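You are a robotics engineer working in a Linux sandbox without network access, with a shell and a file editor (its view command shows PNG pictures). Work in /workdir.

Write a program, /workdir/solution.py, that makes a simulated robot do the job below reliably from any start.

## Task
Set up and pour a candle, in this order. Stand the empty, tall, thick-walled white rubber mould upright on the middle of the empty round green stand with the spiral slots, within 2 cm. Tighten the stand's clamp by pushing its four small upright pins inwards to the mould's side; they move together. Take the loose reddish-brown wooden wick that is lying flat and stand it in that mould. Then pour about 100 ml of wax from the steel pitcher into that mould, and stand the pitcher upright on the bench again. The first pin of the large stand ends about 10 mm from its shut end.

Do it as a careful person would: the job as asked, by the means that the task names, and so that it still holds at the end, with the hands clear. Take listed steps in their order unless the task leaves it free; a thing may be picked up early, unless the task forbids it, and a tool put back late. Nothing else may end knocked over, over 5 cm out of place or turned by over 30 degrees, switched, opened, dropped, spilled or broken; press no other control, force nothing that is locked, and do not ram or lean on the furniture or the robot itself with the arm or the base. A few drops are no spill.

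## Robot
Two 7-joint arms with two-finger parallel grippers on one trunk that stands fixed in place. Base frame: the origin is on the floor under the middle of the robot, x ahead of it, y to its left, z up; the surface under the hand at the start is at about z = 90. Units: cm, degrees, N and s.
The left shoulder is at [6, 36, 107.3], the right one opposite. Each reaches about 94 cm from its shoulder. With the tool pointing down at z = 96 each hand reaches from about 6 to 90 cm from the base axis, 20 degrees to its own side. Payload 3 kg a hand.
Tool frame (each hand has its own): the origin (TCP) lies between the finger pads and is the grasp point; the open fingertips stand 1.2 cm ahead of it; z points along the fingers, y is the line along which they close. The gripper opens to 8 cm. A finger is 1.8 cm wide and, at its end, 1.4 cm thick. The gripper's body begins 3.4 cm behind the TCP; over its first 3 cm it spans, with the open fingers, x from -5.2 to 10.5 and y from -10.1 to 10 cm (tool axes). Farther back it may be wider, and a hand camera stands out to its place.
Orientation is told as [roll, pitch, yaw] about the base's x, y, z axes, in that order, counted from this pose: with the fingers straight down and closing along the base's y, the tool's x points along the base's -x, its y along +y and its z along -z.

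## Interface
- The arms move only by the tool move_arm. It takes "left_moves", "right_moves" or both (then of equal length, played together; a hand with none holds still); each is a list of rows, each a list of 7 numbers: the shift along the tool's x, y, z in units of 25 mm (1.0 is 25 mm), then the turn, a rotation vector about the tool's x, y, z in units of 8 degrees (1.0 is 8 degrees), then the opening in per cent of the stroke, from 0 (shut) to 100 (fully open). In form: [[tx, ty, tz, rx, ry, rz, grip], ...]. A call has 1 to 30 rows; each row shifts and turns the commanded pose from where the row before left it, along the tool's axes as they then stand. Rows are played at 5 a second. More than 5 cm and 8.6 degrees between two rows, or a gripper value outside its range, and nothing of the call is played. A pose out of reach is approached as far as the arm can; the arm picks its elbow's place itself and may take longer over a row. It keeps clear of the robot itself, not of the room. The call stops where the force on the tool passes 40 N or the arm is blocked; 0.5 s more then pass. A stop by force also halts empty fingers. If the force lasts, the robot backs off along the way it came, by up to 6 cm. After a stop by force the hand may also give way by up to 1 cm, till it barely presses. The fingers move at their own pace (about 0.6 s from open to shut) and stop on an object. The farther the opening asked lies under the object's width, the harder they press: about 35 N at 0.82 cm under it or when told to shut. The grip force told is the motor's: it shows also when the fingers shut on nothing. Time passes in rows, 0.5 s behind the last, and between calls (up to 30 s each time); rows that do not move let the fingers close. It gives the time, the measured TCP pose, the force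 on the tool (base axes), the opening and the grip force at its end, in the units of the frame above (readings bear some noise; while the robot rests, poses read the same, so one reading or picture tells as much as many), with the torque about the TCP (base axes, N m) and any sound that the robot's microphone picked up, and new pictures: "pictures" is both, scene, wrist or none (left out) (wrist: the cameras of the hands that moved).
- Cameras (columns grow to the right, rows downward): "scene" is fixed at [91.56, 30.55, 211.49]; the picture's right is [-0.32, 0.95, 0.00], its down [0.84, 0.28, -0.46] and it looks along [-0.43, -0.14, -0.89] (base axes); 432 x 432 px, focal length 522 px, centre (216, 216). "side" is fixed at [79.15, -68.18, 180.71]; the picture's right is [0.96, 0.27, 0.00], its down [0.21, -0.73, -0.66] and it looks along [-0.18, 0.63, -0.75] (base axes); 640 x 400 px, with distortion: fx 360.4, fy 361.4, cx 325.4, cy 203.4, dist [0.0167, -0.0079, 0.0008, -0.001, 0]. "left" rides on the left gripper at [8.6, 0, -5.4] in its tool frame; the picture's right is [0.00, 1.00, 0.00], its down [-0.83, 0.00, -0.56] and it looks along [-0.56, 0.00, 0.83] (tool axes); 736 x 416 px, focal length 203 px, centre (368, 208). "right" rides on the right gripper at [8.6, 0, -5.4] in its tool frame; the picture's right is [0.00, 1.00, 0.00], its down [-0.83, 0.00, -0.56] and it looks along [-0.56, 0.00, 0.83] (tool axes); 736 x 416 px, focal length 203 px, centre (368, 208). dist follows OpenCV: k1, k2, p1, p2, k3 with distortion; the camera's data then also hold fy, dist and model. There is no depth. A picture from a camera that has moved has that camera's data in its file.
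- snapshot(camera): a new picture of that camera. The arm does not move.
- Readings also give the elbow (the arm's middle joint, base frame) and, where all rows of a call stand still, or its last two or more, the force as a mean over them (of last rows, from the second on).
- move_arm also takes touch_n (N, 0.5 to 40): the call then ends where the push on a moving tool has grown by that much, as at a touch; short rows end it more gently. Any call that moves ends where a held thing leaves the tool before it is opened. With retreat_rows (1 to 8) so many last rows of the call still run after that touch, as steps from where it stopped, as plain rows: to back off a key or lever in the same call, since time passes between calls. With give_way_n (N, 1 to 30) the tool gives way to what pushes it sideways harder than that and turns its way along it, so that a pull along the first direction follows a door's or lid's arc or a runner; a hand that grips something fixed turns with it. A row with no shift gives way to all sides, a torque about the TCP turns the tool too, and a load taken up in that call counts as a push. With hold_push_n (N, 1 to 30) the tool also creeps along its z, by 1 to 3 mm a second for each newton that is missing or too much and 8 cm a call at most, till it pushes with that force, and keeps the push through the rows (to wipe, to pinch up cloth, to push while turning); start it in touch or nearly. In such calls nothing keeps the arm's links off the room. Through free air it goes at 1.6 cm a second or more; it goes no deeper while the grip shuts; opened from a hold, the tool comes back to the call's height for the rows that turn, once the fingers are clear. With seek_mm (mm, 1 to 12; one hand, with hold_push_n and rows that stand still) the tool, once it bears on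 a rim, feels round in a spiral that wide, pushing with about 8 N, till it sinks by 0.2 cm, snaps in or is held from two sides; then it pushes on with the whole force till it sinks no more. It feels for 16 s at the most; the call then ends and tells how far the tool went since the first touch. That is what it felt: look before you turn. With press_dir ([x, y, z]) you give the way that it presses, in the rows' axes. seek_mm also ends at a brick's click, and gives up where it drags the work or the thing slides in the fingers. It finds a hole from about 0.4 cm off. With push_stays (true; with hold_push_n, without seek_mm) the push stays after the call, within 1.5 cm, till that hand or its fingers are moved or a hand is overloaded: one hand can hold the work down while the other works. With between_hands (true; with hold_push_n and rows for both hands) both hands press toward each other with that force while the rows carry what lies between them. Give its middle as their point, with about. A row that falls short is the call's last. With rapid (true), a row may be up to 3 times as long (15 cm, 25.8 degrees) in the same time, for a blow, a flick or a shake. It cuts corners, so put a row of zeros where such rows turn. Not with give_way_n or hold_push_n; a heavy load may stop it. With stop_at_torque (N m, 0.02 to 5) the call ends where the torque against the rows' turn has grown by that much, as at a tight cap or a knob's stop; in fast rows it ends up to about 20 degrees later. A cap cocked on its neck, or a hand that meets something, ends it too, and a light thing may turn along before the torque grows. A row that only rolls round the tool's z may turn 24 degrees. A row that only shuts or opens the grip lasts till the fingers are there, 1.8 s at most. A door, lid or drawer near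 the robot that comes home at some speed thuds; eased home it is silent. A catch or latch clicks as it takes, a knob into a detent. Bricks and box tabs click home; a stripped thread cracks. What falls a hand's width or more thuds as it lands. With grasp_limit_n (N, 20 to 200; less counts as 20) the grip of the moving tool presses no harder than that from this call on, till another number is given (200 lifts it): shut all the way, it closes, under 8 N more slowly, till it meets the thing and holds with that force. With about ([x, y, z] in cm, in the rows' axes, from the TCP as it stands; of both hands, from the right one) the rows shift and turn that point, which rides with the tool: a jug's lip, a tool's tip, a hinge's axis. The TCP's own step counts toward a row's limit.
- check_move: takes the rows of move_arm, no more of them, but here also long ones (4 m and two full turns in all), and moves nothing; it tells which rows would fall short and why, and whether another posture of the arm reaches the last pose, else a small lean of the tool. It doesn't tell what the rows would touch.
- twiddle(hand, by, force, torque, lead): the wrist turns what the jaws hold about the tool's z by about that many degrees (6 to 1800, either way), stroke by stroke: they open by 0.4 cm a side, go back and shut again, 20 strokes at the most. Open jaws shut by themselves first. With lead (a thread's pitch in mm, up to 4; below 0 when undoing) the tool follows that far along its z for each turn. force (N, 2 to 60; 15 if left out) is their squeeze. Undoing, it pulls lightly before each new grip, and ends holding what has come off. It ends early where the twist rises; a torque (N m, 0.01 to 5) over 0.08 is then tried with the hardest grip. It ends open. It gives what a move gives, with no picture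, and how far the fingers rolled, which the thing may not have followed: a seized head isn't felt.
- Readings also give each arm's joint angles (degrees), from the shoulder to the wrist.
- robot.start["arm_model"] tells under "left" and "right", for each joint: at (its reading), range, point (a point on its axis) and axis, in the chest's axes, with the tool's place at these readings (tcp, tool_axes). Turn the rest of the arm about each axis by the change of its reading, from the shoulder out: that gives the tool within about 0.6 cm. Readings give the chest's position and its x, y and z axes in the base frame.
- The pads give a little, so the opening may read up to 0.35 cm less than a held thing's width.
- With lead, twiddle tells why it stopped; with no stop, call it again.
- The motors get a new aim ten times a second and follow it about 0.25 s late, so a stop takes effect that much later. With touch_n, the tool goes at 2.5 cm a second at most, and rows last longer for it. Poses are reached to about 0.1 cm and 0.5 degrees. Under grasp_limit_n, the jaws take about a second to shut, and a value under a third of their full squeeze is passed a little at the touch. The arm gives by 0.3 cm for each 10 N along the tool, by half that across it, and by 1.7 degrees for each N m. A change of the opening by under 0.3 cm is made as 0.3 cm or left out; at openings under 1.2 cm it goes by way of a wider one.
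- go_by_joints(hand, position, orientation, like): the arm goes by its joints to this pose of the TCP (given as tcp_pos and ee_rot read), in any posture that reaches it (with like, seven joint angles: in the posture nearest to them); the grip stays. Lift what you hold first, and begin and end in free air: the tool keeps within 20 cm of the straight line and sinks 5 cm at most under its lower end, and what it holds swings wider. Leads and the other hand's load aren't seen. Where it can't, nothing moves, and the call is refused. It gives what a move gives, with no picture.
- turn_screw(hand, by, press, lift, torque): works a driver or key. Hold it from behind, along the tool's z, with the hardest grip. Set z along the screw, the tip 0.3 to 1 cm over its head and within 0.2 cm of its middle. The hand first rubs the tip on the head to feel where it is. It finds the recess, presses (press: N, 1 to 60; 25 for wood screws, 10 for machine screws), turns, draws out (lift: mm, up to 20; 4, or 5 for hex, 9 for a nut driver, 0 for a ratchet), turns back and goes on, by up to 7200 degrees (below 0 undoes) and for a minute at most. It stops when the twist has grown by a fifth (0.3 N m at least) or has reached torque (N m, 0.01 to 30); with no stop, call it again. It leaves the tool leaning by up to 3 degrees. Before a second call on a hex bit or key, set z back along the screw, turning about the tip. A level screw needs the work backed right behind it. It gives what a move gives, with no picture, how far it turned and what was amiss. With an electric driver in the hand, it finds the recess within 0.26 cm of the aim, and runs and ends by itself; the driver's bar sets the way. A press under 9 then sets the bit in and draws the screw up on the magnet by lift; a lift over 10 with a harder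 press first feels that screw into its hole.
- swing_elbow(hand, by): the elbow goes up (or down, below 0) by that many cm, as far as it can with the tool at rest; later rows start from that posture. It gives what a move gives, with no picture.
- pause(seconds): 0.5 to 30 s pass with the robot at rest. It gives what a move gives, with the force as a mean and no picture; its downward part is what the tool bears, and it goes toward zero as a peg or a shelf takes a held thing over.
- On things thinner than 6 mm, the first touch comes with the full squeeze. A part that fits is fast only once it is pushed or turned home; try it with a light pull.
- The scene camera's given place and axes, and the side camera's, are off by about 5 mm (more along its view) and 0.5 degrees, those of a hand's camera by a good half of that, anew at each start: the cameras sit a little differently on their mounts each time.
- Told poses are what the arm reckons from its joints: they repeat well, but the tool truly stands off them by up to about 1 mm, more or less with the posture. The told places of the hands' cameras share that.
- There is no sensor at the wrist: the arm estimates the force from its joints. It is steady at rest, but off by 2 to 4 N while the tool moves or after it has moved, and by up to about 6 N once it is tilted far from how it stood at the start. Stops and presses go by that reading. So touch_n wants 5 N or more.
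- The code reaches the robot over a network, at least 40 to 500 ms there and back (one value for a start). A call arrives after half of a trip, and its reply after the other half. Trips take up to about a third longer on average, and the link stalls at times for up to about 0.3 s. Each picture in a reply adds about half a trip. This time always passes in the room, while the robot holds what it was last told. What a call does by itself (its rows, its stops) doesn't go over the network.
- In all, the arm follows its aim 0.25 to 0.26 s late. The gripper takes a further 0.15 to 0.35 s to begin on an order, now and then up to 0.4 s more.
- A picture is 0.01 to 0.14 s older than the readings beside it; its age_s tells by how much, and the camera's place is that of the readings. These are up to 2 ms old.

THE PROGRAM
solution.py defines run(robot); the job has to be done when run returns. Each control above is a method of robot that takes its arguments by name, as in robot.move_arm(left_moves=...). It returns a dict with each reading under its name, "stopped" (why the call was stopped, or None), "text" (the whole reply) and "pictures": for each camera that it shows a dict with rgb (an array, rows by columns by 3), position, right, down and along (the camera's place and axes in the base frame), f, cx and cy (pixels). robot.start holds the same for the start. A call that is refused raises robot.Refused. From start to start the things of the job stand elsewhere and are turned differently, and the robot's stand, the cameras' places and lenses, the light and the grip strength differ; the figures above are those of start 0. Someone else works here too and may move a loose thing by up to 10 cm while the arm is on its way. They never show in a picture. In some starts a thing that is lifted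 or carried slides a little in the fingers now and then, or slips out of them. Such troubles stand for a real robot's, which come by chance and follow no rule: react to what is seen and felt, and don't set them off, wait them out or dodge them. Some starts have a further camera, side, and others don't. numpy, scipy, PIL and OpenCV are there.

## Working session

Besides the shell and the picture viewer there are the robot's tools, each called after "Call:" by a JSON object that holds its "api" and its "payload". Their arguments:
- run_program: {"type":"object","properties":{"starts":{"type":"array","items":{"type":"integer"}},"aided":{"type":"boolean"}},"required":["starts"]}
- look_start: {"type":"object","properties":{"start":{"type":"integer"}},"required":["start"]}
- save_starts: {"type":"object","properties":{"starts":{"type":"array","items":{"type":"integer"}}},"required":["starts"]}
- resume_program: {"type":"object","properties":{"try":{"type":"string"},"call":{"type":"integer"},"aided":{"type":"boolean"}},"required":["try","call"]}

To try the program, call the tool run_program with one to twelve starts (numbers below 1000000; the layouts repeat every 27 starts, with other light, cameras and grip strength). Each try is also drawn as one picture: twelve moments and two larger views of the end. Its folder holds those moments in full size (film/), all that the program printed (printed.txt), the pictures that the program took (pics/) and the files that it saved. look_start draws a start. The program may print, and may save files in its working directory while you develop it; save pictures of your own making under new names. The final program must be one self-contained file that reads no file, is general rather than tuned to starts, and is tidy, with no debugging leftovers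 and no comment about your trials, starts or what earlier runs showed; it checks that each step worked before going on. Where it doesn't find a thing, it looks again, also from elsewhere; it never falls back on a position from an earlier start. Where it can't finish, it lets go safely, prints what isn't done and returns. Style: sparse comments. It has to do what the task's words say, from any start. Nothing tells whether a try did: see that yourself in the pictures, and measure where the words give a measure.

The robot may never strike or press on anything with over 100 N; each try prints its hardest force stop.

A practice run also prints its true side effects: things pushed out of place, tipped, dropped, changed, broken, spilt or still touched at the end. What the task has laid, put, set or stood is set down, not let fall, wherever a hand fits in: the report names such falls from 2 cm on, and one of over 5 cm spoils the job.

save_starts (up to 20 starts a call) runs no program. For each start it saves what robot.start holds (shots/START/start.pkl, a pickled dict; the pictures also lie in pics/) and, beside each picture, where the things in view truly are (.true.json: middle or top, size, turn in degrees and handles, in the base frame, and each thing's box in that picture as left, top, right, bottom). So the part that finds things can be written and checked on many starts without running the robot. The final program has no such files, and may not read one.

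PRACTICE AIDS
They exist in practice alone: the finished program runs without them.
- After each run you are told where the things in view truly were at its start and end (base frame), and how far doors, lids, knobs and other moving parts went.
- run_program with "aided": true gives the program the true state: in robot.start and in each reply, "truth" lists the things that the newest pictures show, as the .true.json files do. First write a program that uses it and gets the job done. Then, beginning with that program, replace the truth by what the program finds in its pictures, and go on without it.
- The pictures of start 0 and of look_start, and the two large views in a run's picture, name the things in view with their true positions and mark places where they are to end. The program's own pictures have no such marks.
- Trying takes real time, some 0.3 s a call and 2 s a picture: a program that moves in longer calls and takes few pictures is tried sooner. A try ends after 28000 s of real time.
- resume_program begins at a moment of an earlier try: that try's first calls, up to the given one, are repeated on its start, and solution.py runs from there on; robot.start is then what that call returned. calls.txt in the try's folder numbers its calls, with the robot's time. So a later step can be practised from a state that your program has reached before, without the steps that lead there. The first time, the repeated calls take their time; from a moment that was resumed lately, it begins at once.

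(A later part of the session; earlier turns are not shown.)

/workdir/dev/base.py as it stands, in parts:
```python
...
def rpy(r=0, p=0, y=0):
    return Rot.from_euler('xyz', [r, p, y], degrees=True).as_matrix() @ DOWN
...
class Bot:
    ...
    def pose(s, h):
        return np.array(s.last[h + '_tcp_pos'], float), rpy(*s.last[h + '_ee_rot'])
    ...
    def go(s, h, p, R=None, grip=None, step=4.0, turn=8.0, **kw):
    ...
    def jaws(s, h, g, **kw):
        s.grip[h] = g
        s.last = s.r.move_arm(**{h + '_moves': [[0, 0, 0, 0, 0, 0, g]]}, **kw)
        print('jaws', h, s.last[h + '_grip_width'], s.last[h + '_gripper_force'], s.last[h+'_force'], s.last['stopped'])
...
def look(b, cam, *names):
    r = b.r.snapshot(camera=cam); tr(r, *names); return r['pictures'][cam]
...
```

View /workdir/view/a.png

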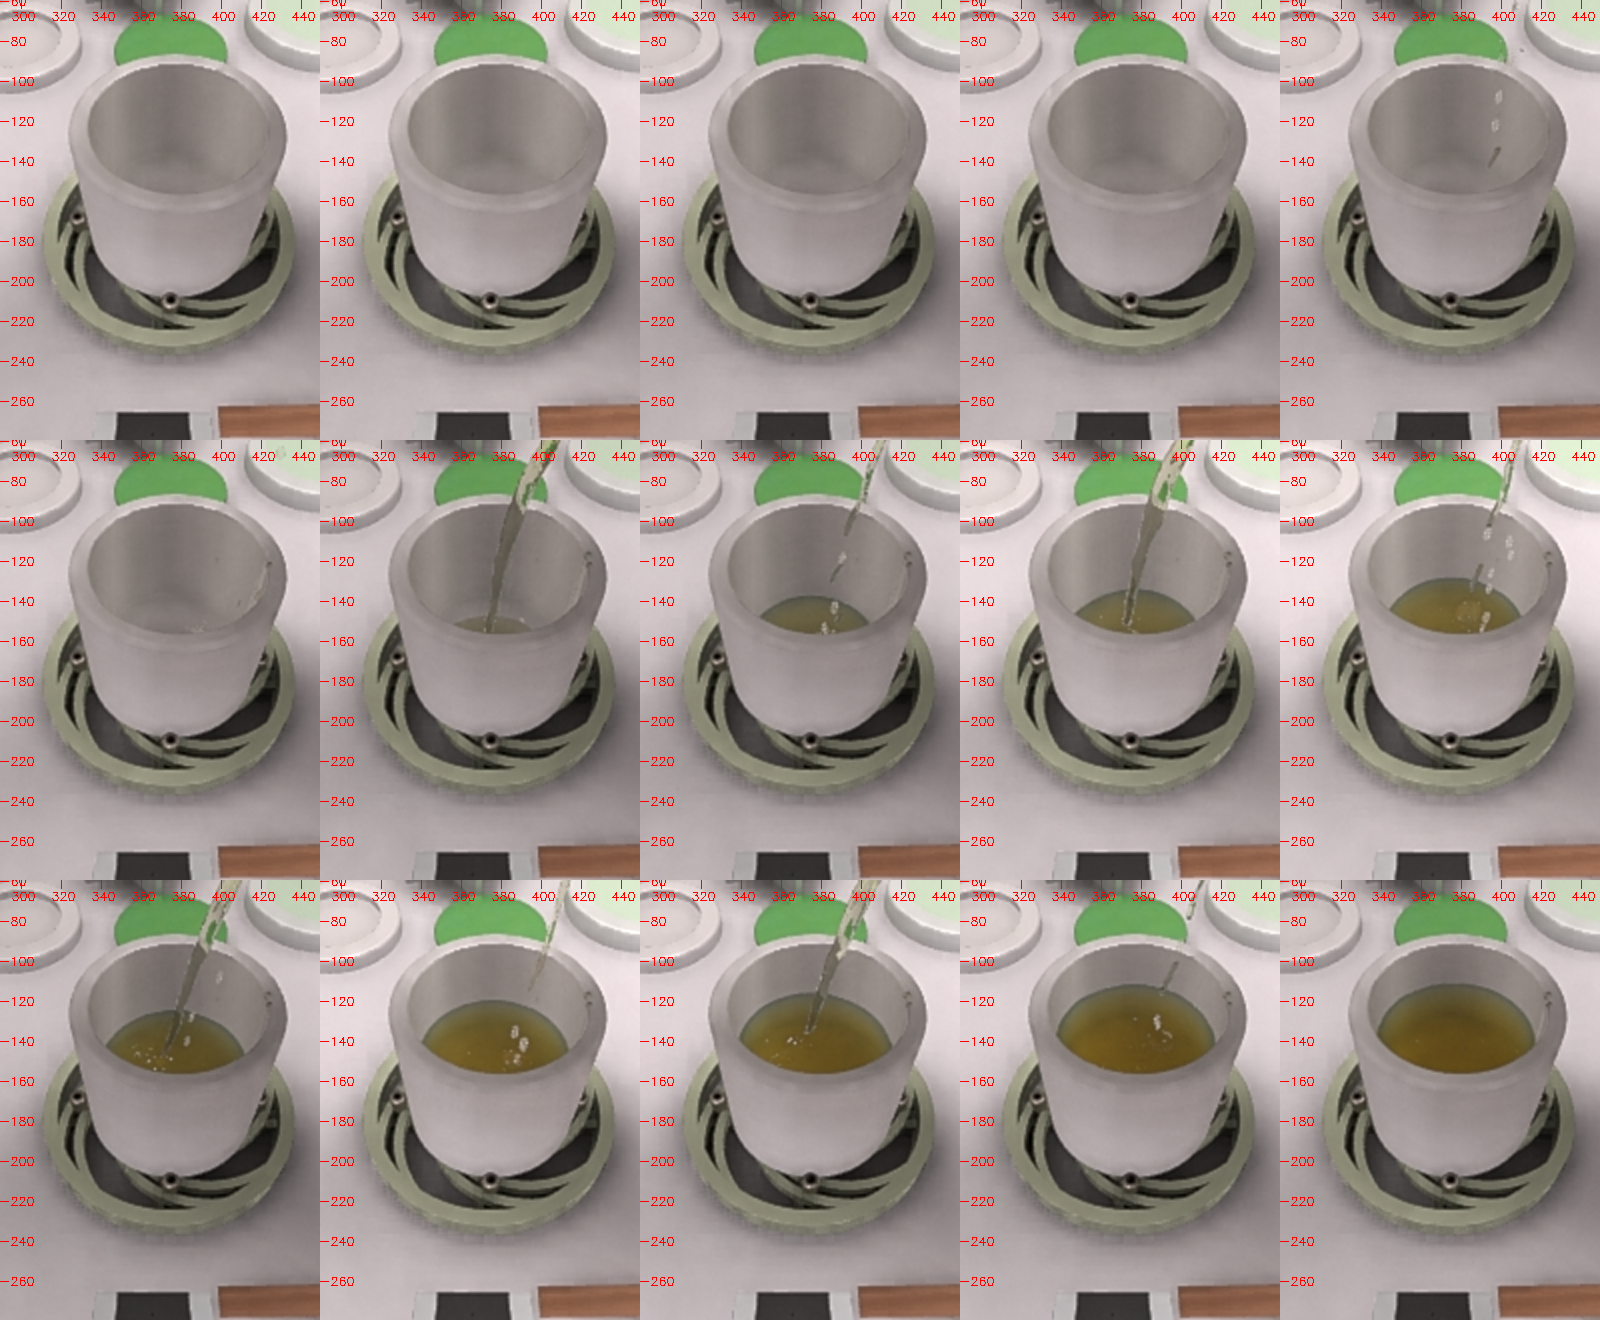

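```bash
cd /workdir; ls; ls dev runs; cat dev/common.py; cat dev/base.py; cat solution.py | sed -n '/^def run/,$p'
```

```text
dev
pics
runs
shots
solution.py
start0
view
dev:
base.py
common.py
crop.py
mont.py

runs:
003_start0
004_start0
005_start0
006_start0
007_start0
008_start0
009_start0
010_start0
import json,pickle,glob,numpy as np
def truth(s):
    out={}
    for f in glob.glob(f'/workdir/shots/{s}/pics/*.true.json'):
        for t in json.load(open(f))['things']:
            n=t['name']+(' top' if 'top' in t else '')
            out.setdefault(n,t)
    return out
def start(s): return pickle.load(open(f'/workdir/shots/{s}/start.pkl','rb'))
import cv2
def load(f):
    f=f.replace('.png','').replace('.json','')
    d=json.load(open(f+'.json')); d={k:(np.array(v) if isinstance(v,list) else v) for k,v in d.items()}
    d['rgb']=cv2.imread(f+'.png')[:,:,::-1].copy(); return d
def ray(c,u,v): 
    return c['along']+c['right']*(u-c['cx'])/c['f']+c['down']*(v-c['cy'])/c['f']
def onplane(c,u,v,p0,n):
    d=ray(c,u,v); return c['position']+d*((np.array(p0)-c['position'])@n)/(d@n)
def onz(c,u,v,z): return onplane(c,u,v,[0,0,z],np.array([0,0,1.]))
def proj(c,P):
    d=np.asarray(P,float)-c['position']; z=d@c['along']
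    return np.stack([c['cx']+c['f']*(d@c['right'])/z,c['cy']+c['f']*(d@c['down'])/z],-1)
def tri(obs):
    A=np.zeros((3,3));b=np.zeros(3)
    for c,u,v in obs:
        d=ray(c,u,v);d/=np.linalg.norm(d);M=np.eye(3)-np.outer(d,d);A+=M;b+=M@c['position']
    return np.linalg.solve(A,b)
import numpy as np, cv2, pickle
from scipy.spatial.transform import Rotation as Rot
DOWN = np.diag([-1.0, 1.0, -1.0])
def rpy(r=0, p=0, y=0):
    return Rot.from_euler('xyz', [r, p, y], degrees=True).as_matrix() @ DOWN
def to_rpy(R):
    return Rot.from_matrix(R @ DOWN).as_euler('xyz', degrees=True)
class Bot:
    def __init__(s, robot):
        s.r = robot; s.last = robot.start
        s.grip = {h: min(100, s.last[h + '_grip_width'] / 8 * 100) for h in ('left', 'right')}
        s.n = 0
    def pose(s, h):
        return np.array(s.last[h + '_tcp_pos'], float), rpy(*s.last[h + '_ee_rot'])
    def rows(s, h, way, step=4.0, turn=8.0):
        p, R = s.pose(h); out = []
        for q, Q in way:
            q = np.array(q, float)
            rv = Rot.from_matrix(R.T @ Q).as_rotvec()
            n = int(max(1, np.ceil(np.linalg.norm(q - p) / step), np.ceil(np.degrees(np.linalg.norm(rv)) / turn)))
            d = (q - p) / n
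            for i in range(n):
                out.append(list(R.T @ d / 2.5) + list(np.degrees(rv) / n / 8) + [s.grip[h]])
                R = R @ Rot.from_rotvec(rv / n).as_matrix()
            p = q
        return [[float(v) for v in r] for r in out]
    def go(s, h, p, R=None, grip=None, step=4.0, turn=8.0, **kw):
        if R is None: R = s.pose(h)[1]
        if grip is not None: s.grip[h] = grip
        rows = s.rows(h, [(p, R)], step, turn)
        while rows:
            s.last = s.r.move_arm(**{h + '_moves': rows[:30]}, **kw); rows = rows[30:]
            if s.last['stopped']: print('STOP', s.last['stopped']); break
        q, Q = s.pose(h)
        print('go', h, 't', s.last['time'], np.round(p, 2), 'err', np.round(q - p, 2), round(np.degrees(Rot.from_matrix(Q.T @ R).magnitude()), 2), 'F', s.last[h + '_force'], 'w', s.last[h + '_grip_width'], s.last[h+'_joint angles'])
        return s.last
    def jaws(s, h, g, **kw):
        s.grip[h] = g
        s.last = s.r.move_arm(**{h + '_moves': [[0, 0, 0, 0, 0, 0, g]]}, **kw)
        print('jaws', h, s.last[h + '_grip_width'], s.last[h + '_gripper_force'], s.last[h+'_force'], s.last['stopped'])
    def snap(s, cam):
        r = s.r.snapshot(camera=cam)
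        return r['pictures'][cam]
def lean(yaw, tilt):
    # tilt > 0: the hand leans away from the camera side (camera comes over the TCP)
    return rpy(0, tilt, yaw)
def tr(r, *names):
    for t in r.get('truth', []) if isinstance(r.get('truth'), list) else r.get('truth', {}).get('things', []):
        if any(n in t['name'] for n in names): print('   T', {k: v for k, v in t.items() if k not in ('box', 'size', 'axis', 'moves', 'shut_open')})
def look(b, cam, *names):
    r = b.r.snapshot(camera=cam); tr(r, *names); return r['pictures'][cam]
def thing(b, cam, name):
    r = b.r.snapshot(camera=cam)
    for t in r['truth']:
        if t['name'] == name and 'centre' in t: return t
def settle(b, h, name, f):
    for i in range(6):
        t = thing(b, h, name); p, R = f(t)
        if np.linalg.norm(b.pose(h)[0] - p) < 0.25: return t
        b.go(h, p, R)
    return t
def run(robot):
    b = Bot(robot); b.grip['left'] = 0
    S = np.array([50, 10.8, 0])
    b.go('right', [42, -15, 115], rpy(0, 0, 90))
    b.go('right', [38, -5, 112], rpy(0, 30, 170))
    R = rpy(0, 60, 180); cam = S + [-13, 1, 110]
    b.go('right', cam - R @ [8.6, 0, -5.4], R); look(b, 'right', 'pitcher', 'spare candle')
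    b.go('left', [52, 35, 118], rpy(0, 0, -80), step=2, turn=5)
    b.go('left', [56, 15, 120], rpy(0, 0, 0), step=2, turn=5)
    tip = S + [0, -2, 120]
    b.go('left', *pitch_pose(tip, 90, 0, -90), step=2, turn=5); look(b, 'right', 'pitcher')
    b.go('left', *pitch_pose(tip - [0, 0, 8], 90, 20, -90), step=2, turn=4)
    b.go('left', *pitch_pose(tip - [0, 0, 12], 90, 40, -90), step=2, turn=4)
    tip[2] = 104
    for th in (48, 52, 56, 60, 64, 68, 72):
        b.go('left', *pitch_pose(tip, 90, th, -90), step=2, turn=1); look(b, 'right', 'pitcher')
        robot.pause(seconds=2); look(b, 'right')
    b.go('left', *pitch_pose(tip, 90, 55, -90), step=2, turn=4); look(b, 'right', 'pitcher', 'spare candle'); look(b, 'side')
```

```bash
cd /workdir; cat dev/mont.py dev/crop.py; ls runs/005_start0/ runs/005_start0/pics | head -60; cat runs/005_start0/calls.txt | cut -c1-150 | tail -60; cat shots/0/pics/000_right.true.json | head -c 3000
```

```text
import sys,cv2,numpy as np,glob,os
# mont.py out cols scale files...
out,cols,sc=sys.argv[1],int(sys.argv[2]),float(sys.argv[3])
ims=[]
for f in sys.argv[4:]:
    im=cv2.imread(f); im=cv2.resize(im,None,fx=sc,fy=sc,interpolation=cv2.INTER_CUBIC if sc>1 else cv2.INTER_AREA)
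    cv2.putText(im,os.path.basename(f)[:-4],(5,20),0,0.6,(0,0,255),2); ims.append(im)
H=max(i.shape[0] for i in ims);W=max(i.shape[1] for i in ims)
ims=[cv2.copyMakeBorder(i,0,H-i.shape[0],0,W-i.shape[1],0) for i in ims]
while len(ims)%cols: ims.append(np.zeros_like(ims[0]))
cv2.imwrite(out,np.vstack([np.hstack(ims[i:i+cols]) for i in range(0,len(ims),cols)]))
import sys,cv2,numpy as np
# crop.py out scale cols  file:x0,y0,x1,y1 ...
out,sc,cols=sys.argv[1],int(sys.argv[2]),int(sys.argv[3]); ims=[]
for a in sys.argv[4:]:
    f,b=a.split(':'); x0,y0,x1,y1=map(int,b.split(','))
    im=cv2.resize(cv2.imread(f)[y0:y1,x0:x1],None,fx=sc,fy=sc,interpolation=cv2.INTER_CUBIC)
    for x in range((x0+19)//20*20,x1,20): cv2.line(im,(int((x-x0+.5)*sc),0),(int((x-x0+.5)*sc),8),(0,0,255),1); cv2.putText(im,str(x),(int((x-x0+.5)*sc)-10,20),0,0.4,(0,0,255),1)
    for y in range((y0+19)//20*20,y1,20): cv2.line(im,(0,int((y-y0+.5)*sc)),(8,int((y-y0+.5)*sc)),(0,0,255),1); cv2.putText(im,str(y),(10,int((y-y0+.5)*sc)+4),0,0.4,(0,0,255),1)
    ims.append(im)
H=max(i.shape[0] for i in ims);W=max(i.shape[1] for i in ims)
ims=[cv2.copyMakeBorder(i,0,H-i.shape[0],0,W-i.shape[1],0) for i in ims]
while len(ims)%cols: ims.append(np.zeros_like(ims[0]))
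cv2.imwrite(out,np.vstack([np.hstack(ims[i:i+cols]) for i in range(0,len(ims),cols)]))
runs/005_start0/:
calls.txt
film
film.png
pics
printed.txt
solution.py

runs/005_start0/pics:
000_left.json
000_left.png
000_right.json
000_right.png
000_scene.json
000_scene.png
000_side.json
000_side.png
002_right.json
002_right.png
004_right.json
004_right.png
008_right.json
008_right.png
010_right.json
010_right.png
013_right.json
013_right.png
015_right.json
015_right.png
017_right.json
017_right.png
020_right.json
020_right.png
024_right.json
024_right.png
026_right.json
026_right.png
028_right.json
028_right.png
030_right.json
030_right.png
033_right.json
033_right.png
035_right.json
035_right.png
037_right.json
037_right.png
039_right.json
039_right.png
041_right.json
041_right.png
044_right.json
044_right.png
046_right.json
046_right.png
048_right.json
048_right.png
050_right.json
050_right.png
053_right.json
1 1.2 s move_arm
2 1.3 s snapshot
3 3.6 s move_arm
4 3.8 s snapshot
5 6.7 s move_arm
6 7.9 s move_arm
7 8.1 s snapshot
8 9.3 s move_arm
9 9.5 s snapshot
10 12.2 s move_arm
11 12.3 s snapshot
12 15.3 s move_arm
13 15.4 s snapshot
14 16.8 s move_arm
15 16.9 s snapshot
16 18.7 s move_arm
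17 19.1 s snapshot
18 22.4 s move_arm
19 28.0 s move_arm
20 28.1 s snapshot
21 29.8 s move_arm
22 30.0 s snapshot
23 31.1 s move_arm
24 31.2 s snapshot
25 32.3 s move_arm
26 32.4 s snapshot
27 33.3 s move_arm
28 33.5 s snapshot
29 34.5 s move_arm
30 34.6 s snapshot
31 35.8 s move_arm
32 35.9 s snapshot
33 37.0 s move_arm
34 37.1 s snapshot
35 38.2 s move_arm
36 38.4 s snapshot
37 39.4 s move_arm
38 39.5 s snapshot
39 40.7 s move_arm
40 40.8 s snapshot
41 41.7 s move_arm
42 41.8 s snapshot
43 42.9 s move_arm
44 43.0 s snapshot
45 44.1 s move_arm
46 44.3 s snapshot
47 45.5 s move_arm
48 47.8 s move_arm
49 47.9 s snapshot
{"time_s": 0.0, "things": [{"name": "spare candle mould", "centre": [60.6, -15.2, 93.5], "size": [8.6, 8.6, 7.0], "yaw": 174.0, "tilt": 0, "foot_top_z": [90.0, 97.0], "box": [332, 153, 376, 205]}, {"name": "large centring stand", "top": [50.0, 10.0, 91.5], "size": [6.6, 6.6], "yaw": -95.0}, {"name": "first pin of the large stand", "centre": [50.0, 4.3, 91.9], "moves": "slides", "axis": [0.01, 1.0, 0.0], "now": -0.5, "shut_open": [-0.6, 1.9]}, {"name": "spare wooden wick", "centre": [40.0, 2.4, 90.4], "size": [1.9, 1.5, 12.7], "yaw": 0.0, "tilt": 93, "foot_top_z": [89.3, 91.5], "box": [419, 49, 498, 64]}, {"name": "steel pouring pitcher", "centre": [41.4, 45.1, 96.0], "size": [14.3, 9.4, 12.0], "yaw": -75.0, "tilt": 0, "foot_top_z": [90.0, 102.0], "handles": [[39.7, 51.5, 97.5]], "box": [667, 34, 736, 105]}, {"name": "bench casting area", "top": [68.5, 10.0, 90.0], "size": [80.0, 77.0], "yaw": -90.0}, {"name": "thank-you card", "centre": [60.5, 37.5, 90.0], "size": [10.0, 6.5, 0.0], "yaw": -96.0, "tilt": 0, "foot_top_z": [90.0, 90.0], "box": [562, 156, 625, 188]}, {"name": "third pin of the large stand", "centre": [50.0, 15.6, 91.9], "moves": "slides", "axis":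 [-0.01, -1.0, 0.0], "now": -0.5, "shut_open": [-0.6, 1.9], "box": [516, 121, 523, 127]}, {"name": "small candle", "centre": [73.8, 29.7, 93.3], "size": [6.8, 6.8, 6.6], "yaw": 10.0, "tilt": 0, "foot_top_z": [90.0, 96.6], "box": [519, 212, 565, 247]}, {"name": "small flat lid mould", "centre": [67.3, 22.0, 90.5], "size": [9.7, 9.7, 1.1], "yaw": -90.0, "tilt": 0, "foot_top_z": [90.0, 91.1], "box": [489, 181, 535, 217]}, {"name": "second pin of the large stand", "centre": [55.6, 9.9, 91.9], "moves": "slides", "axis": [-1.0, 0.01, 0.0], "now": -0.5, "shut_open": [-0.6, 1.9]}, {"name": "large stand spiral plate", "centre": [50.0, 9.9, 91.2], "handles": [[53.6, 3.4, 91.2]], "moves": "turns", "axis": [0.0, 0.0, 1.0], "pivot": [50.0, 10.0, 90.0], "now": -14.0, "shut_open": [-14.0, 51.0], "box": [444, 80, 528, 158]}, {"name": "ink pad", "centre": [59.9, 50.5, 90.7], "size": [11.0, 7.2, 1.4], "yaw": -90.0, "tilt": 0, "foot_top_z": [90.0, 91.4], "box": [617, 154, 699, 188]}, {"name": "fourth pin of the large stand", "centre": [44.4, 10.0, 91.9], "moves": "slides", "axis": [1.0, -0.01, 0.0], "now": -0.5, "shut_open": [-0.6, 1.9], "box": [495, 86, 505, 92]}, {"name": "large centring stand", "centre": [50.0, 10.0, 90.4], "size": [13.7, 13.7, 0.8], "yaw": -90.0, "tilt": 0, "foot_top_z": [90.0, 90.8], "box": [448, 80, 520, 153]}, {"name": "wick bar", "centre": [84.5, 33.4, 98.7], "size": [14.6, 1.3, 0.4], "yaw": -91.0, "tilt": 0, "foot_top_z": [98.5, 98.9], "box": [518, 271, 578, 277]}]}
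```

View /workdir/start0/pics/000_side.png

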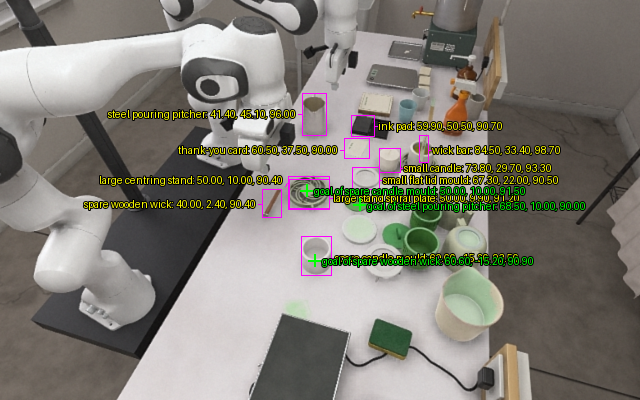

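View /workdir/runs/005_start0/film.png

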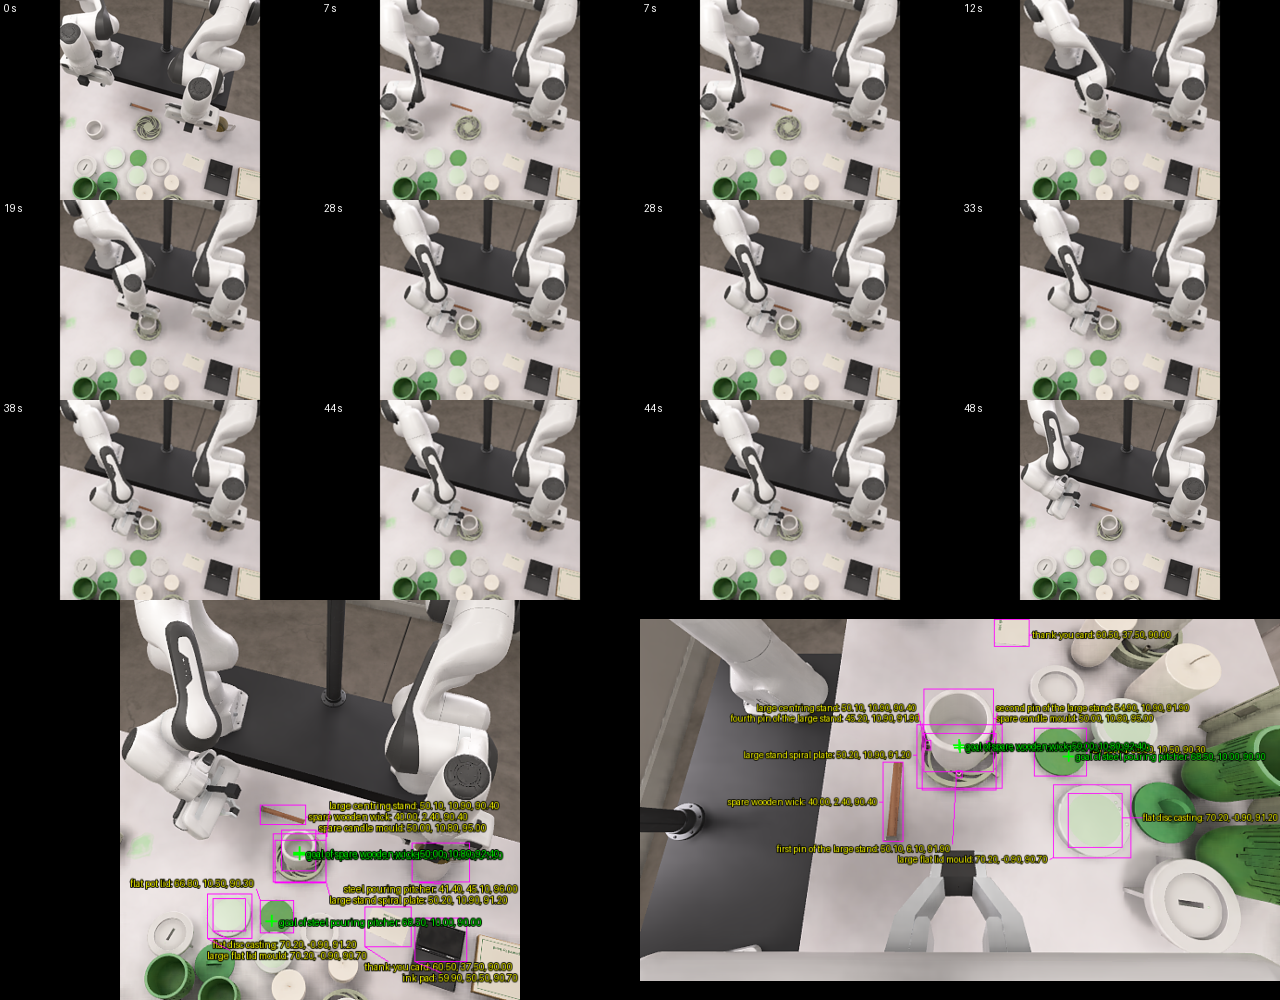

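```bash
cd /workdir; sed -n '/^def run/,$p' runs/005_start0/solution.py; sed -n '/^def pitch_pose/,/^def run/p' solution.py; cat runs/010_start0/printed.txt | tail -30
```

```text
def run(robot):
    b = Bot(robot)
    S = np.array([50, 10.0])
    b.go('left', [50, 40, 120], rpy())
    b.grip['right'] = 45
    t = settle(b, 'right', 'spare candle mould', lambda t: (np.array([t['centre'][0], t['centre'][1]-3.93, 101]), rpy()))
    M = t['centre']
    b.go('right', [M[0], M[1]-3.93, 95.5], step=2, touch_n=8)
    b.jaws('right', 0); look(b, 'right', 'spare candle')
    b.go('right', [M[0], M[1]-3.93, 99.5], step=2); look(b, 'right', 'spare candle')
    b.go('right', [S[0], S[1]-3.93, 99.5], step=3); look(b, 'right', 'spare candle')
    r = b.go('right', [S[0], S[1]-3.93, 96.3], step=0.3, touch_n=6); look(b, 'right', 'spare candle')
    b.jaws('right', 40); look(b, 'right', 'spare candle')
    b.go('right', [S[0], S[1]-3.93, 106], step=2); look(b, 'right', 'spare candle', 'large cent', 'first pin')
    b.grip['right'] = 0
    R = rpy(0, -45, -90)
    print(R)
    R = rpy(0, 45, -90)
    print(R)
    b.go('right', [50, 0, 106], R)
    b.go('right', [50, 1, 93.4], R, step=2, touch_n=6);  look(b, 'right', 'spare candle', 'large cent', 'first pin')
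    for y in np.arange(2, 5.1, 0.25):
        r = b.go('right', [50, y, 93.4], R, step=0.25, touch_n=8);  look(b, 'right', 'spare candle', 'large cent', 'first pin')
        if r['stopped']: break
    b.go('right', [50, 0, 95], R, step=2)
    b.go('right', [50, -5, 108], R, step=2);look(b, 'right', 'spare candle', 'large cent', 'first pin')
def pitch_pose(tip, psi, th, side):
    P = Rot.from_euler('ZY', [psi, th], degrees=True).as_matrix()
    return tip + P @ (np.array([-6.3, 0, 9.1]) - [5.75, 0, 12]), P @ rpy(0, 0, side)
def run(robot):
go right t 68.7 [ 42 -15 115] err [ 0.   -0.02  0.04] 0.28 F [0.3, 0.4, -1.0] w 0.0 [35.5, -25.7, -4.5, 133.0, -2.2, 72.7, -58.1]
go right t 71.5 [ 38  -5 112] err [ 0.09  0.02 -0.05] 0.22 F [0.6, 0.7, -2.7] w 0.0 [47.5, -27.1, 4.0, 144.2, -31.4, 51.7, -101.4]
go right t 73.3 [37.38 11.8  99.85] err [ 0.   -0.03 -0.02] 0.52 F [0.8, 2.8, -4.1] w 0.0 [44.5, 7.7, 24.7, 130.2, -84.0, 57.2, -50.8]
   T {'name': 'spare candle mould', 'centre': [50.0, 10.8, 95.0], 'yaw': -164.0, 'tilt': 0, 'foot_top_z': [91.5, 98.5]}
   T {'name': 'steel pouring pitcher', 'centre': [41.3, 45.2, 99.1], 'yaw': -76.0, 'tilt': 1, 'foot_top_z': [92.9, 105.3], 'handles': [[39.7, 51.7, 100.4]]}
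go left t 77.8 [ 52  35 118] err [ 0.05  0.01 -0.01] 0.25 F [1.7, 2.6, -5.5] w 4.49 [20.5, -19.0, -16.7, 121.9, -5.4, 76.5, -74.3]
go left t 81.8 [ 56  15 120] err [ 0.11 -0.03 -0.09] 0.28 F [0.5, 2.9, -5.1] w 4.49 [21.1, -3.5, 1.7, 103.8, 0.0, 79.8, 22.6]
go left t 84.5 [ 50.    -3.25 117.1 ] err [0.08 0.03 0.02] 0.37 F [0.2, 1.3, -4.1] w 4.49 [30.2, 5.0, 11.9, 97.6, -0.8, 77.5, 42.6]
   T {'name': 'steel pouring pitcher', 'centre': [50.0, 1.5, 113.9], 'yaw': 90.0, 'tilt': 1, 'foot_top_z': [107.7, 120.0], 'handles': [[50.0, -5.1, 115.5]]}
go left t 86.3 [ 50.    -3.52 113.4 ] err [-0.07  0.05  0.03] 0.51 F [-0.3, 1.9, -3.0] w 4.49 [27.6, -1.3, 10.5, 114.5, 18.9, 55.8, 29.3]
go left t 88.1 [ 50.    -2.29 113.52] err [ 0.01 -0.02  0.03] 0.3 F [-0.4, 0.0, -6.0] w 4.49 [27.1, -5.8, 7.1, 123.6, 46.9, 47.6, 5.9]
go left t 90.6 [ 50.    -1.42 111.01] err [ 0.   -0.04 -0.  ] 0.24 F [-0.1, -1.1, -3.2] w 4.49 [27.4, -5.3, 5.4, 127.9, 61.4, 45.9, -8.0]
   T {'name': 'steel pouring pitcher', 'centre': [50.0, -0.7, 105.3], 'yaw': 89.0, 'tilt': 48, 'foot_top_z': [96.0, 114.7], 'handles': [[49.9, -4.0, 111.3]]}
go left t 95.3 [ 50.    -0.9  111.71] err [ 0.06  0.05 -0.07] 0.5 F [0.4, -0.4, -3.7] w 4.49 [27.1, -6.3, 4.3, 129.0, 67.3, 47.5, -12.7]
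   T {'name': 'steel pouring pitcher', 'centre': [50.0, -0.5, 105.9], 'yaw': 89.0, 'tilt': 53, 'foot_top_z': [96.6, 115.3], 'handles': [[49.9, -3.3, 112.1]]}
go left t 99.7 [ 50.    -0.34 112.37] err [-0.04 -0.08  0.07] 0.25 F [0.8, -0.9, -4.7] w 4.49 [26.7, -7.2, 3.2, 129.6, 70.9, 49.8, -15.8]
   T {'name': 'steel pouring pitcher', 'centre': [49.9, -0.4, 106.7], 'yaw': 89.0, 'tilt': 56, 'foot_top_z': [97.4, 116.0], 'handles': [[49.8, -2.8, 113.1]]}
go left t 104.3 [ 50.     0.26 112.99] err [ 0.03  0.02 -0.05] 0.37 F [-1.1, -1.7, -6.6] w 4.49 [26.3, -7.8, 1.9, 130.6, 75.9, 52.3, -20.6]
   T {'name': 'steel pouring pitcher', 'centre': [50.0, -0.2, 107.2], 'yaw': 88.0, 'tilt': 61, 'foot_top_z': [98.0, 116.5], 'handles': [[49.9, -2.1, 113.7]]}
go left t 108.7 [ 50.     0.91 113.56] err [ 0.01  0.02 -0.05] 0.22 F [-0.3, -1.0, -5.1] w 4.49 [25.8, -8.4, 0.7, 131.4, 79.5, 55.1, -23.3]
   T {'name': 'steel pouring pitcher', 'centre': [50.0, 0.1, 107.9], 'yaw': 89.0, 'tilt': 65, 'foot_top_z': [98.8, 116.9], 'handles': [[49.9, -1.4, 114.5]]}
go left t 113.4 [ 50.     1.6  114.09] err [-0.03  0.    0.05] 0.22 F [-0.8, -0.4, -3.2] w 4.49 [25.4, -9.0, -0.6, 132.4, 83.2, 58.0, -26.4]
   T {'name': 'steel pouring pitcher', 'centre': [49.9, 0.4, 108.6], 'yaw': 88.0, 'tilt': 69, 'foot_top_z': [99.7, 117.4], 'handles': [[49.8, -0.7, 115.3]]}
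go left t 118.1 [ 50.     2.32 114.56] err [ 0.01 -0.01  0.06] 0.41 F [-1.9, -0.6, -2.6] w 4.49 [24.9, -9.5, -1.8, 133.6, 87.1, 60.6, -29.7]
   T {'name': 'steel pouring pitcher', 'centre': [50.0, 0.7, 109.1], 'yaw': 88.0, 'tilt': 73, 'foot_top_z': [100.4, 117.8], 'handles': [[49.9, 0.1, 115.9]]}
go left t 122.7 [ 50.    -0.49 112.21] err [ 0.01 -0.   -0.11] 0.36 F [-1.5, 1.0, -2.7] w 4.49 [26.6, -6.8, 3.7, 129.4, 70.1, 49.3, -15.7]
   T {'name': 'spare candle mould', 'centre': [50.0, 10.8, 95.0], 'yaw': -164.0, 'tilt': 0, 'foot_top_z': [91.5, 98.5]}
   T {'name': 'steel pouring pitcher', 'centre': [50.0, -0.4, 106.4], 'yaw': 88.0, 'tilt': 56, 'foot_top_z': [97.0, 115.8], 'handles': [[49.9, -2.9, 112.7]]}
```

```bash
cd /workdir; cat dev/base.py > solution.py; cat >> solution.py <<'EOF'
def run(robot):
    b = Bot(robot)
    S = np.array([50, 10.0, 0])
    b.grip['right'] = 0
    R = rpy(0, 52, -90)
    b.go('right', [50, 0, 106], R)
    b.go('right', [50, 2, 93.2], R, step=2, touch_n=6);  look(b, 'right', 'spare candle', 'large cent', 'first pin')
    for y in [3.0, 3.3, 3.6, 3.8, 4.0, 4.1, 4.2, 4.3, 4.4]:
        r = b.go('right', [50, y, 93.2], R, step=0.25, touch_n=8);  look(b, 'right', 'spare candle', 'large cent', 'first pin')
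        if r['stopped']: break
    b.go('right', [50, 1, 95], R, step=2)
    b.go('right', [50, -5, 108], R, step=2); look(b, 'right', 'spare candle', 'large cent', 'first pin')
    b.grip['right'] = 40
    b.go('right', [42, -5, 110], rpy(0, 0, 0))
    b.go('right', [40, -1.5, 102], rpy(0, 0, 90)); look(b, 'right', 'wooden wick')
    b.go('right', [40, -1.5, 93], step=2, touch_n=8); look(b, 'right', 'wooden wick')
    b.go('right', [40, -1.5, 91.35], step=0.5, touch_n=6); look(b, 'right', 'wooden wick')
    b.jaws('right', 0, grasp_limit_n=20); look(b, 'right', 'wooden wick')
    b.go('right', [40, -1.5, 95], step=1); look(b, 'right', 'wooden wick')
    b.go('right', [40, -4, 104], step=2); look(b, 'right', 'wooden wick')
    R = Rot.from_euler('x', 50, degrees=True).as_matrix() @ rpy(0, 0, 90)
    b.go('right', [40, -4, 105], R, step=2); look(b, 'right', 'wooden wick')
    p, R = b.pose('right')
    g = p + R @ [-9.0, 0, 0.9]
    L = Rot.from_euler('x', -40, degrees=True).as_matrix() @ rpy(0, 0, 0)
    print('g', g, L[:, 2], R[:, 0])
    b.grip['left'] = 35
    b.go('left', g - 12 * L[:, 2], L); look(b, 'left', 'wooden wick')
    b.go('left', g - 4 * L[:, 2], L, step=2); look(b, 'left', 'wooden wick'); look(b, 'right'); look(b, 'side')
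EOF
```

```text
(no output)
```

Call:
{"api": "resume_program", "payload": {"try": "runs/005_start0", "call": 17, "aided": true}}

```text
start 0: the program ran to its end; ended at 68 s after 45 calls; force stops 0; side effects: spare wick is still touched; picture: runs/011_start0/film.png
truly, at the start (base frame, cm): spare candle mould middle [60.6, -15.2, 93.5], turned 174.0 degrees; large centring stand top [50.0, 10.0, 91.5], turned -95.0 degrees; first pin of the large stand middle [50.0, 4.3, 91.9], slid to -0.5 (shut -0.6, open 1.9); spare wooden wick middle [40.0, 2.4, 90.4], turned 0.0 degrees; steel pouring pitcher middle [41.4, 45.1, 96.0], turned -75.0 degrees; bench casting area top [68.5, 10.0, 90.0], turned -90.0 degrees; thank-you card middle [60.5, 37.5, 90.0], turned -96.0 degrees; third pin of the large stand middle [50.0, 15.6, 91.9], slid to -0.5 (shut -0.6, open 1.9); small candle middle [73.8, 29.7, 93.3], turned 10.0 degrees; small flat lid mould middle [67.3, 22.0, 90.5], turned -90.0 degrees; second pin of the large stand middle [55.6, 9.9, 91.9], slid to -0.5 (shut -0.6, open 1.9); large stand spiral plate middle [50.0, 9.9, 91.2], turned to -14.0 degrees (shut -14.0, open 51.0); ink pad middle [59.9, 50.5, 90.7], turned -90.0 degrees; fourth pin of the large stand middle [44.4, 10.0, 91.9], slid to -0.5 (shut -0.6, open 1.9); large centring stand middle [50.0, 10.0, 90.4], turned -90.0 degrees; wick bar middle [84.5, 33.4, 98.7], turned -91.0 degrees
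truly, at the end (base frame, cm): spare candle mould middle [50.0, 10.5, 95.0], turned -164.0 degrees; large centring stand top [50.1, 10.6, 91.5], turned -74.0 degrees; first pin of the large stand middle [50.0, 5.7, 91.9], slid to 0.28 (shut -0.6, open 1.9); spare wooden wick middle [40.0, -0.8, 107.3], turned 0.0 degrees; steel pouring pitcher middle [41.4, 45.1, 96.0], turned -75.0 degrees; bench casting area top [68.5, 10.0, 90.0], turned -90.0 degrees; fourth pin of the large stand middle [45.2, 10.7, 91.9], slid to 0.28 (shut -0.6, open 1.9); large stand spiral plate middle [50.1, 10.6, 91.2], turned to 7.7 degrees (shut -14.0, open 51.0); large centring stand middle [50.1, 10.6, 90.4], turned -91.0 degrees; third pin of the large stand middle [50.1, 15.5, 91.9], slid to 0.28 (shut -0.6, open 1.9); flat disc casting middle [70.2, -0.9, 91.2], turned -90.0 degrees; large flat lid mould middle [70.2, -0.9, 90.7], turned -90.0 degrees; flat pot lid middle [66.8, 10.5, 90.3], turned -90.0 degrees; small flat lid mould middle [67.3, 22.0, 90.5], turned -90.0 degrees; knobbed disc casting middle [75.6, 13.2, 92.2], turned -66.0 degrees; small finned lid mould middle [75.6, 13.2, 91.7], turned -66.0 degrees
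truly, parts that move: first pin of the large stand slides from -6 (shut) to 19 (open) mm: -5 at the start, -5 to 2.8 on the way, 2.8 at the end; third pin of the large stand slides from -6 (shut) to 19 (open) mm: -5 at the start, -5 to 2.8 on the way, 2.8 at the end; second pin of the large stand slides from -6 (shut) to 19 (open) mm: -5 at the start, -5 to 2.8 on the way, 2.8 at the end; large stand spiral plate turns from -14 (shut) to 51 (open) degrees: -14 at the start, -14 to 7.7 on the way, 7.7 at the end; fourth pin of the large stand slides from -6 (shut) to 19 (open) mm: -5 at the start, -5 to 2.8 on the way, 2.8 at the end; ink pad lid turns from 0 (shut) to 180 (open) degrees: 180 at the start, 180 to 180 on the way, 180 at the end; vibrating plate slides from -2 (shut) to 5 (open) mm: 0 at the start, 0 to 0 on the way, 0 at the end; vibrator switch turns from 0 (shut) to 50 (open) degrees: -0 at the start, -0 to -0 on the way, -0 at the end
nd', 'centre': [50.1, 10.6, 90.4], 'yaw': -91.0, 'tilt': 0, 'foot_top_z': [90.0, 90.8]}
go right t 45.6 [ 42  -5 110] err [ 0.09  0.04 -0.03] 0.33 F [0.9, 0.8, -1.6] w 3.2 [21.4, -14.3, 18.1, 129.3, 4.9, 64.3, 37.1]
go right t 48.6 [ 40.   -1.5 102. ] err [-0.01  0.   -0.04] 0.41 F [0.8, 1.0, -0.6] w 3.2 [30.9, -7.4, 14.4, 134.9, 1.9, 52.3, -46.2]
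   T {'name': 'spare wooden wick', 'centre': [40.0, 2.4, 90.4], 'yaw': 0.0, 'tilt': 93, 'foot_top_z': [89.3, 91.5]}
go right t 53.0 [40.  -1.5 93. ] err [ 0.   -0.01  0.05] 0.22 F [-0.2, 1.2, 0.5] w 3.2 [30.6, 1.9, 14.9, 139.6, -1.2, 38.6, -43.6]
   T {'name': 'spare wooden wick', 'centre': [40.0, 2.4, 90.4], 'yaw': 0.0, 'tilt': 93, 'foot_top_z': [89.3, 91.5]}
go right t 54.6 [40.   -1.5  91.35] err [0.   0.02 0.03] 0.0 F [-0.3, 1.2, -0.6] w 3.2 [30.5, 4.0, 14.8, 140.0, -2.2, 36.1, -42.8]
   T {'name': 'spare wooden wick', 'centre': [40.0, 2.4, 90.4], 'yaw': 0.0, 'tilt': 93, 'foot_top_z': [89.3, 91.5]}
jaws right 1.35 19.5 [0.0, 1.0, -0.5] None
   T {'name': 'spare wooden wick', 'centre': [40.0, 2.4, 90.4], 'yaw': 0.0, 'tilt': 93, 'foot_top_z': [89.3, 91.5]}
go right t 58.7 [40.  -1.5 95. ] err [ 0.02 -0.01  0.04] 0.0 F [-0.5, 2.2, -2.1] w 1.35 [30.4, -0.5, 15.1, 138.9, -0.2, 41.6, -44.3]
   T {'name': 'spare wooden wick', 'centre': [40.0, 2.3, 94.0], 'yaw': 0.0, 'tilt': 93, 'foot_top_z': [92.9, 95.1]}
go right t 60.5 [ 40  -4 104] err [-0.01  0.01 -0.03] 0.0 F [0.5, 2.3, -2.5] w 1.35 [29.6, -12.0, 13.4, 136.6, 3.0, 55.1, -49.0]
   T {'name': 'spare wooden wick', 'centre': [40.0, -0.1, 103.0], 'yaw': 0.0, 'tilt': 93, 'foot_top_z': [101.9, 104.1]}
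go right t 62.7 [ 40  -4 105] err [0.   0.02 0.03] 0.17 F [0.7, 2.6, -1.6] w 1.35 [47.7, -20.0, -11.7, 151.2, 70.1, 37.3, -108.9]
   T {'name': 'spare wooden wick', 'centre': [40.0, -0.8, 107.3], 'yaw': 0.0, 'tilt': 43, 'foot_top_z': [102.2, 112.5]}
g [ 40.02099102   2.48346037 111.35718258] [ 0.         -0.64278761 -0.76604444] [-0.00223908 -0.64144572 -0.76716515]
go left t 65.2 [ 40.02  10.2  120.55] err [-0.1   0.01  0.03] 0.14 F [-1.1, 1.8, -1.4] w 2.81 [16.5, -35.4, 6.2, 140.2, 45.0, 65.3, 5.9]
   T {'name': 'spare wooden wick', 'centre': [40.0, -0.8, 107.3], 'yaw': 0.0, 'tilt': 43, 'foot_top_z': [102.2, 112.5]}
go left t 67.0 [ 40.02   5.05 114.42] err [ 0.03 -0.06 -0.03] 0.1 F [-0.4, 0.0, -1.4] w 2.81 [19.9, -28.7, 11.7, 143.6, 51.4, 53.3, 3.2]
   T {'name': 'spare wooden wick', 'centre': [40.0, -0.8, 107.3], 'yaw': 0.0, 'tilt': 43, 'foot_top_z': [102.2, 112.5]}
```

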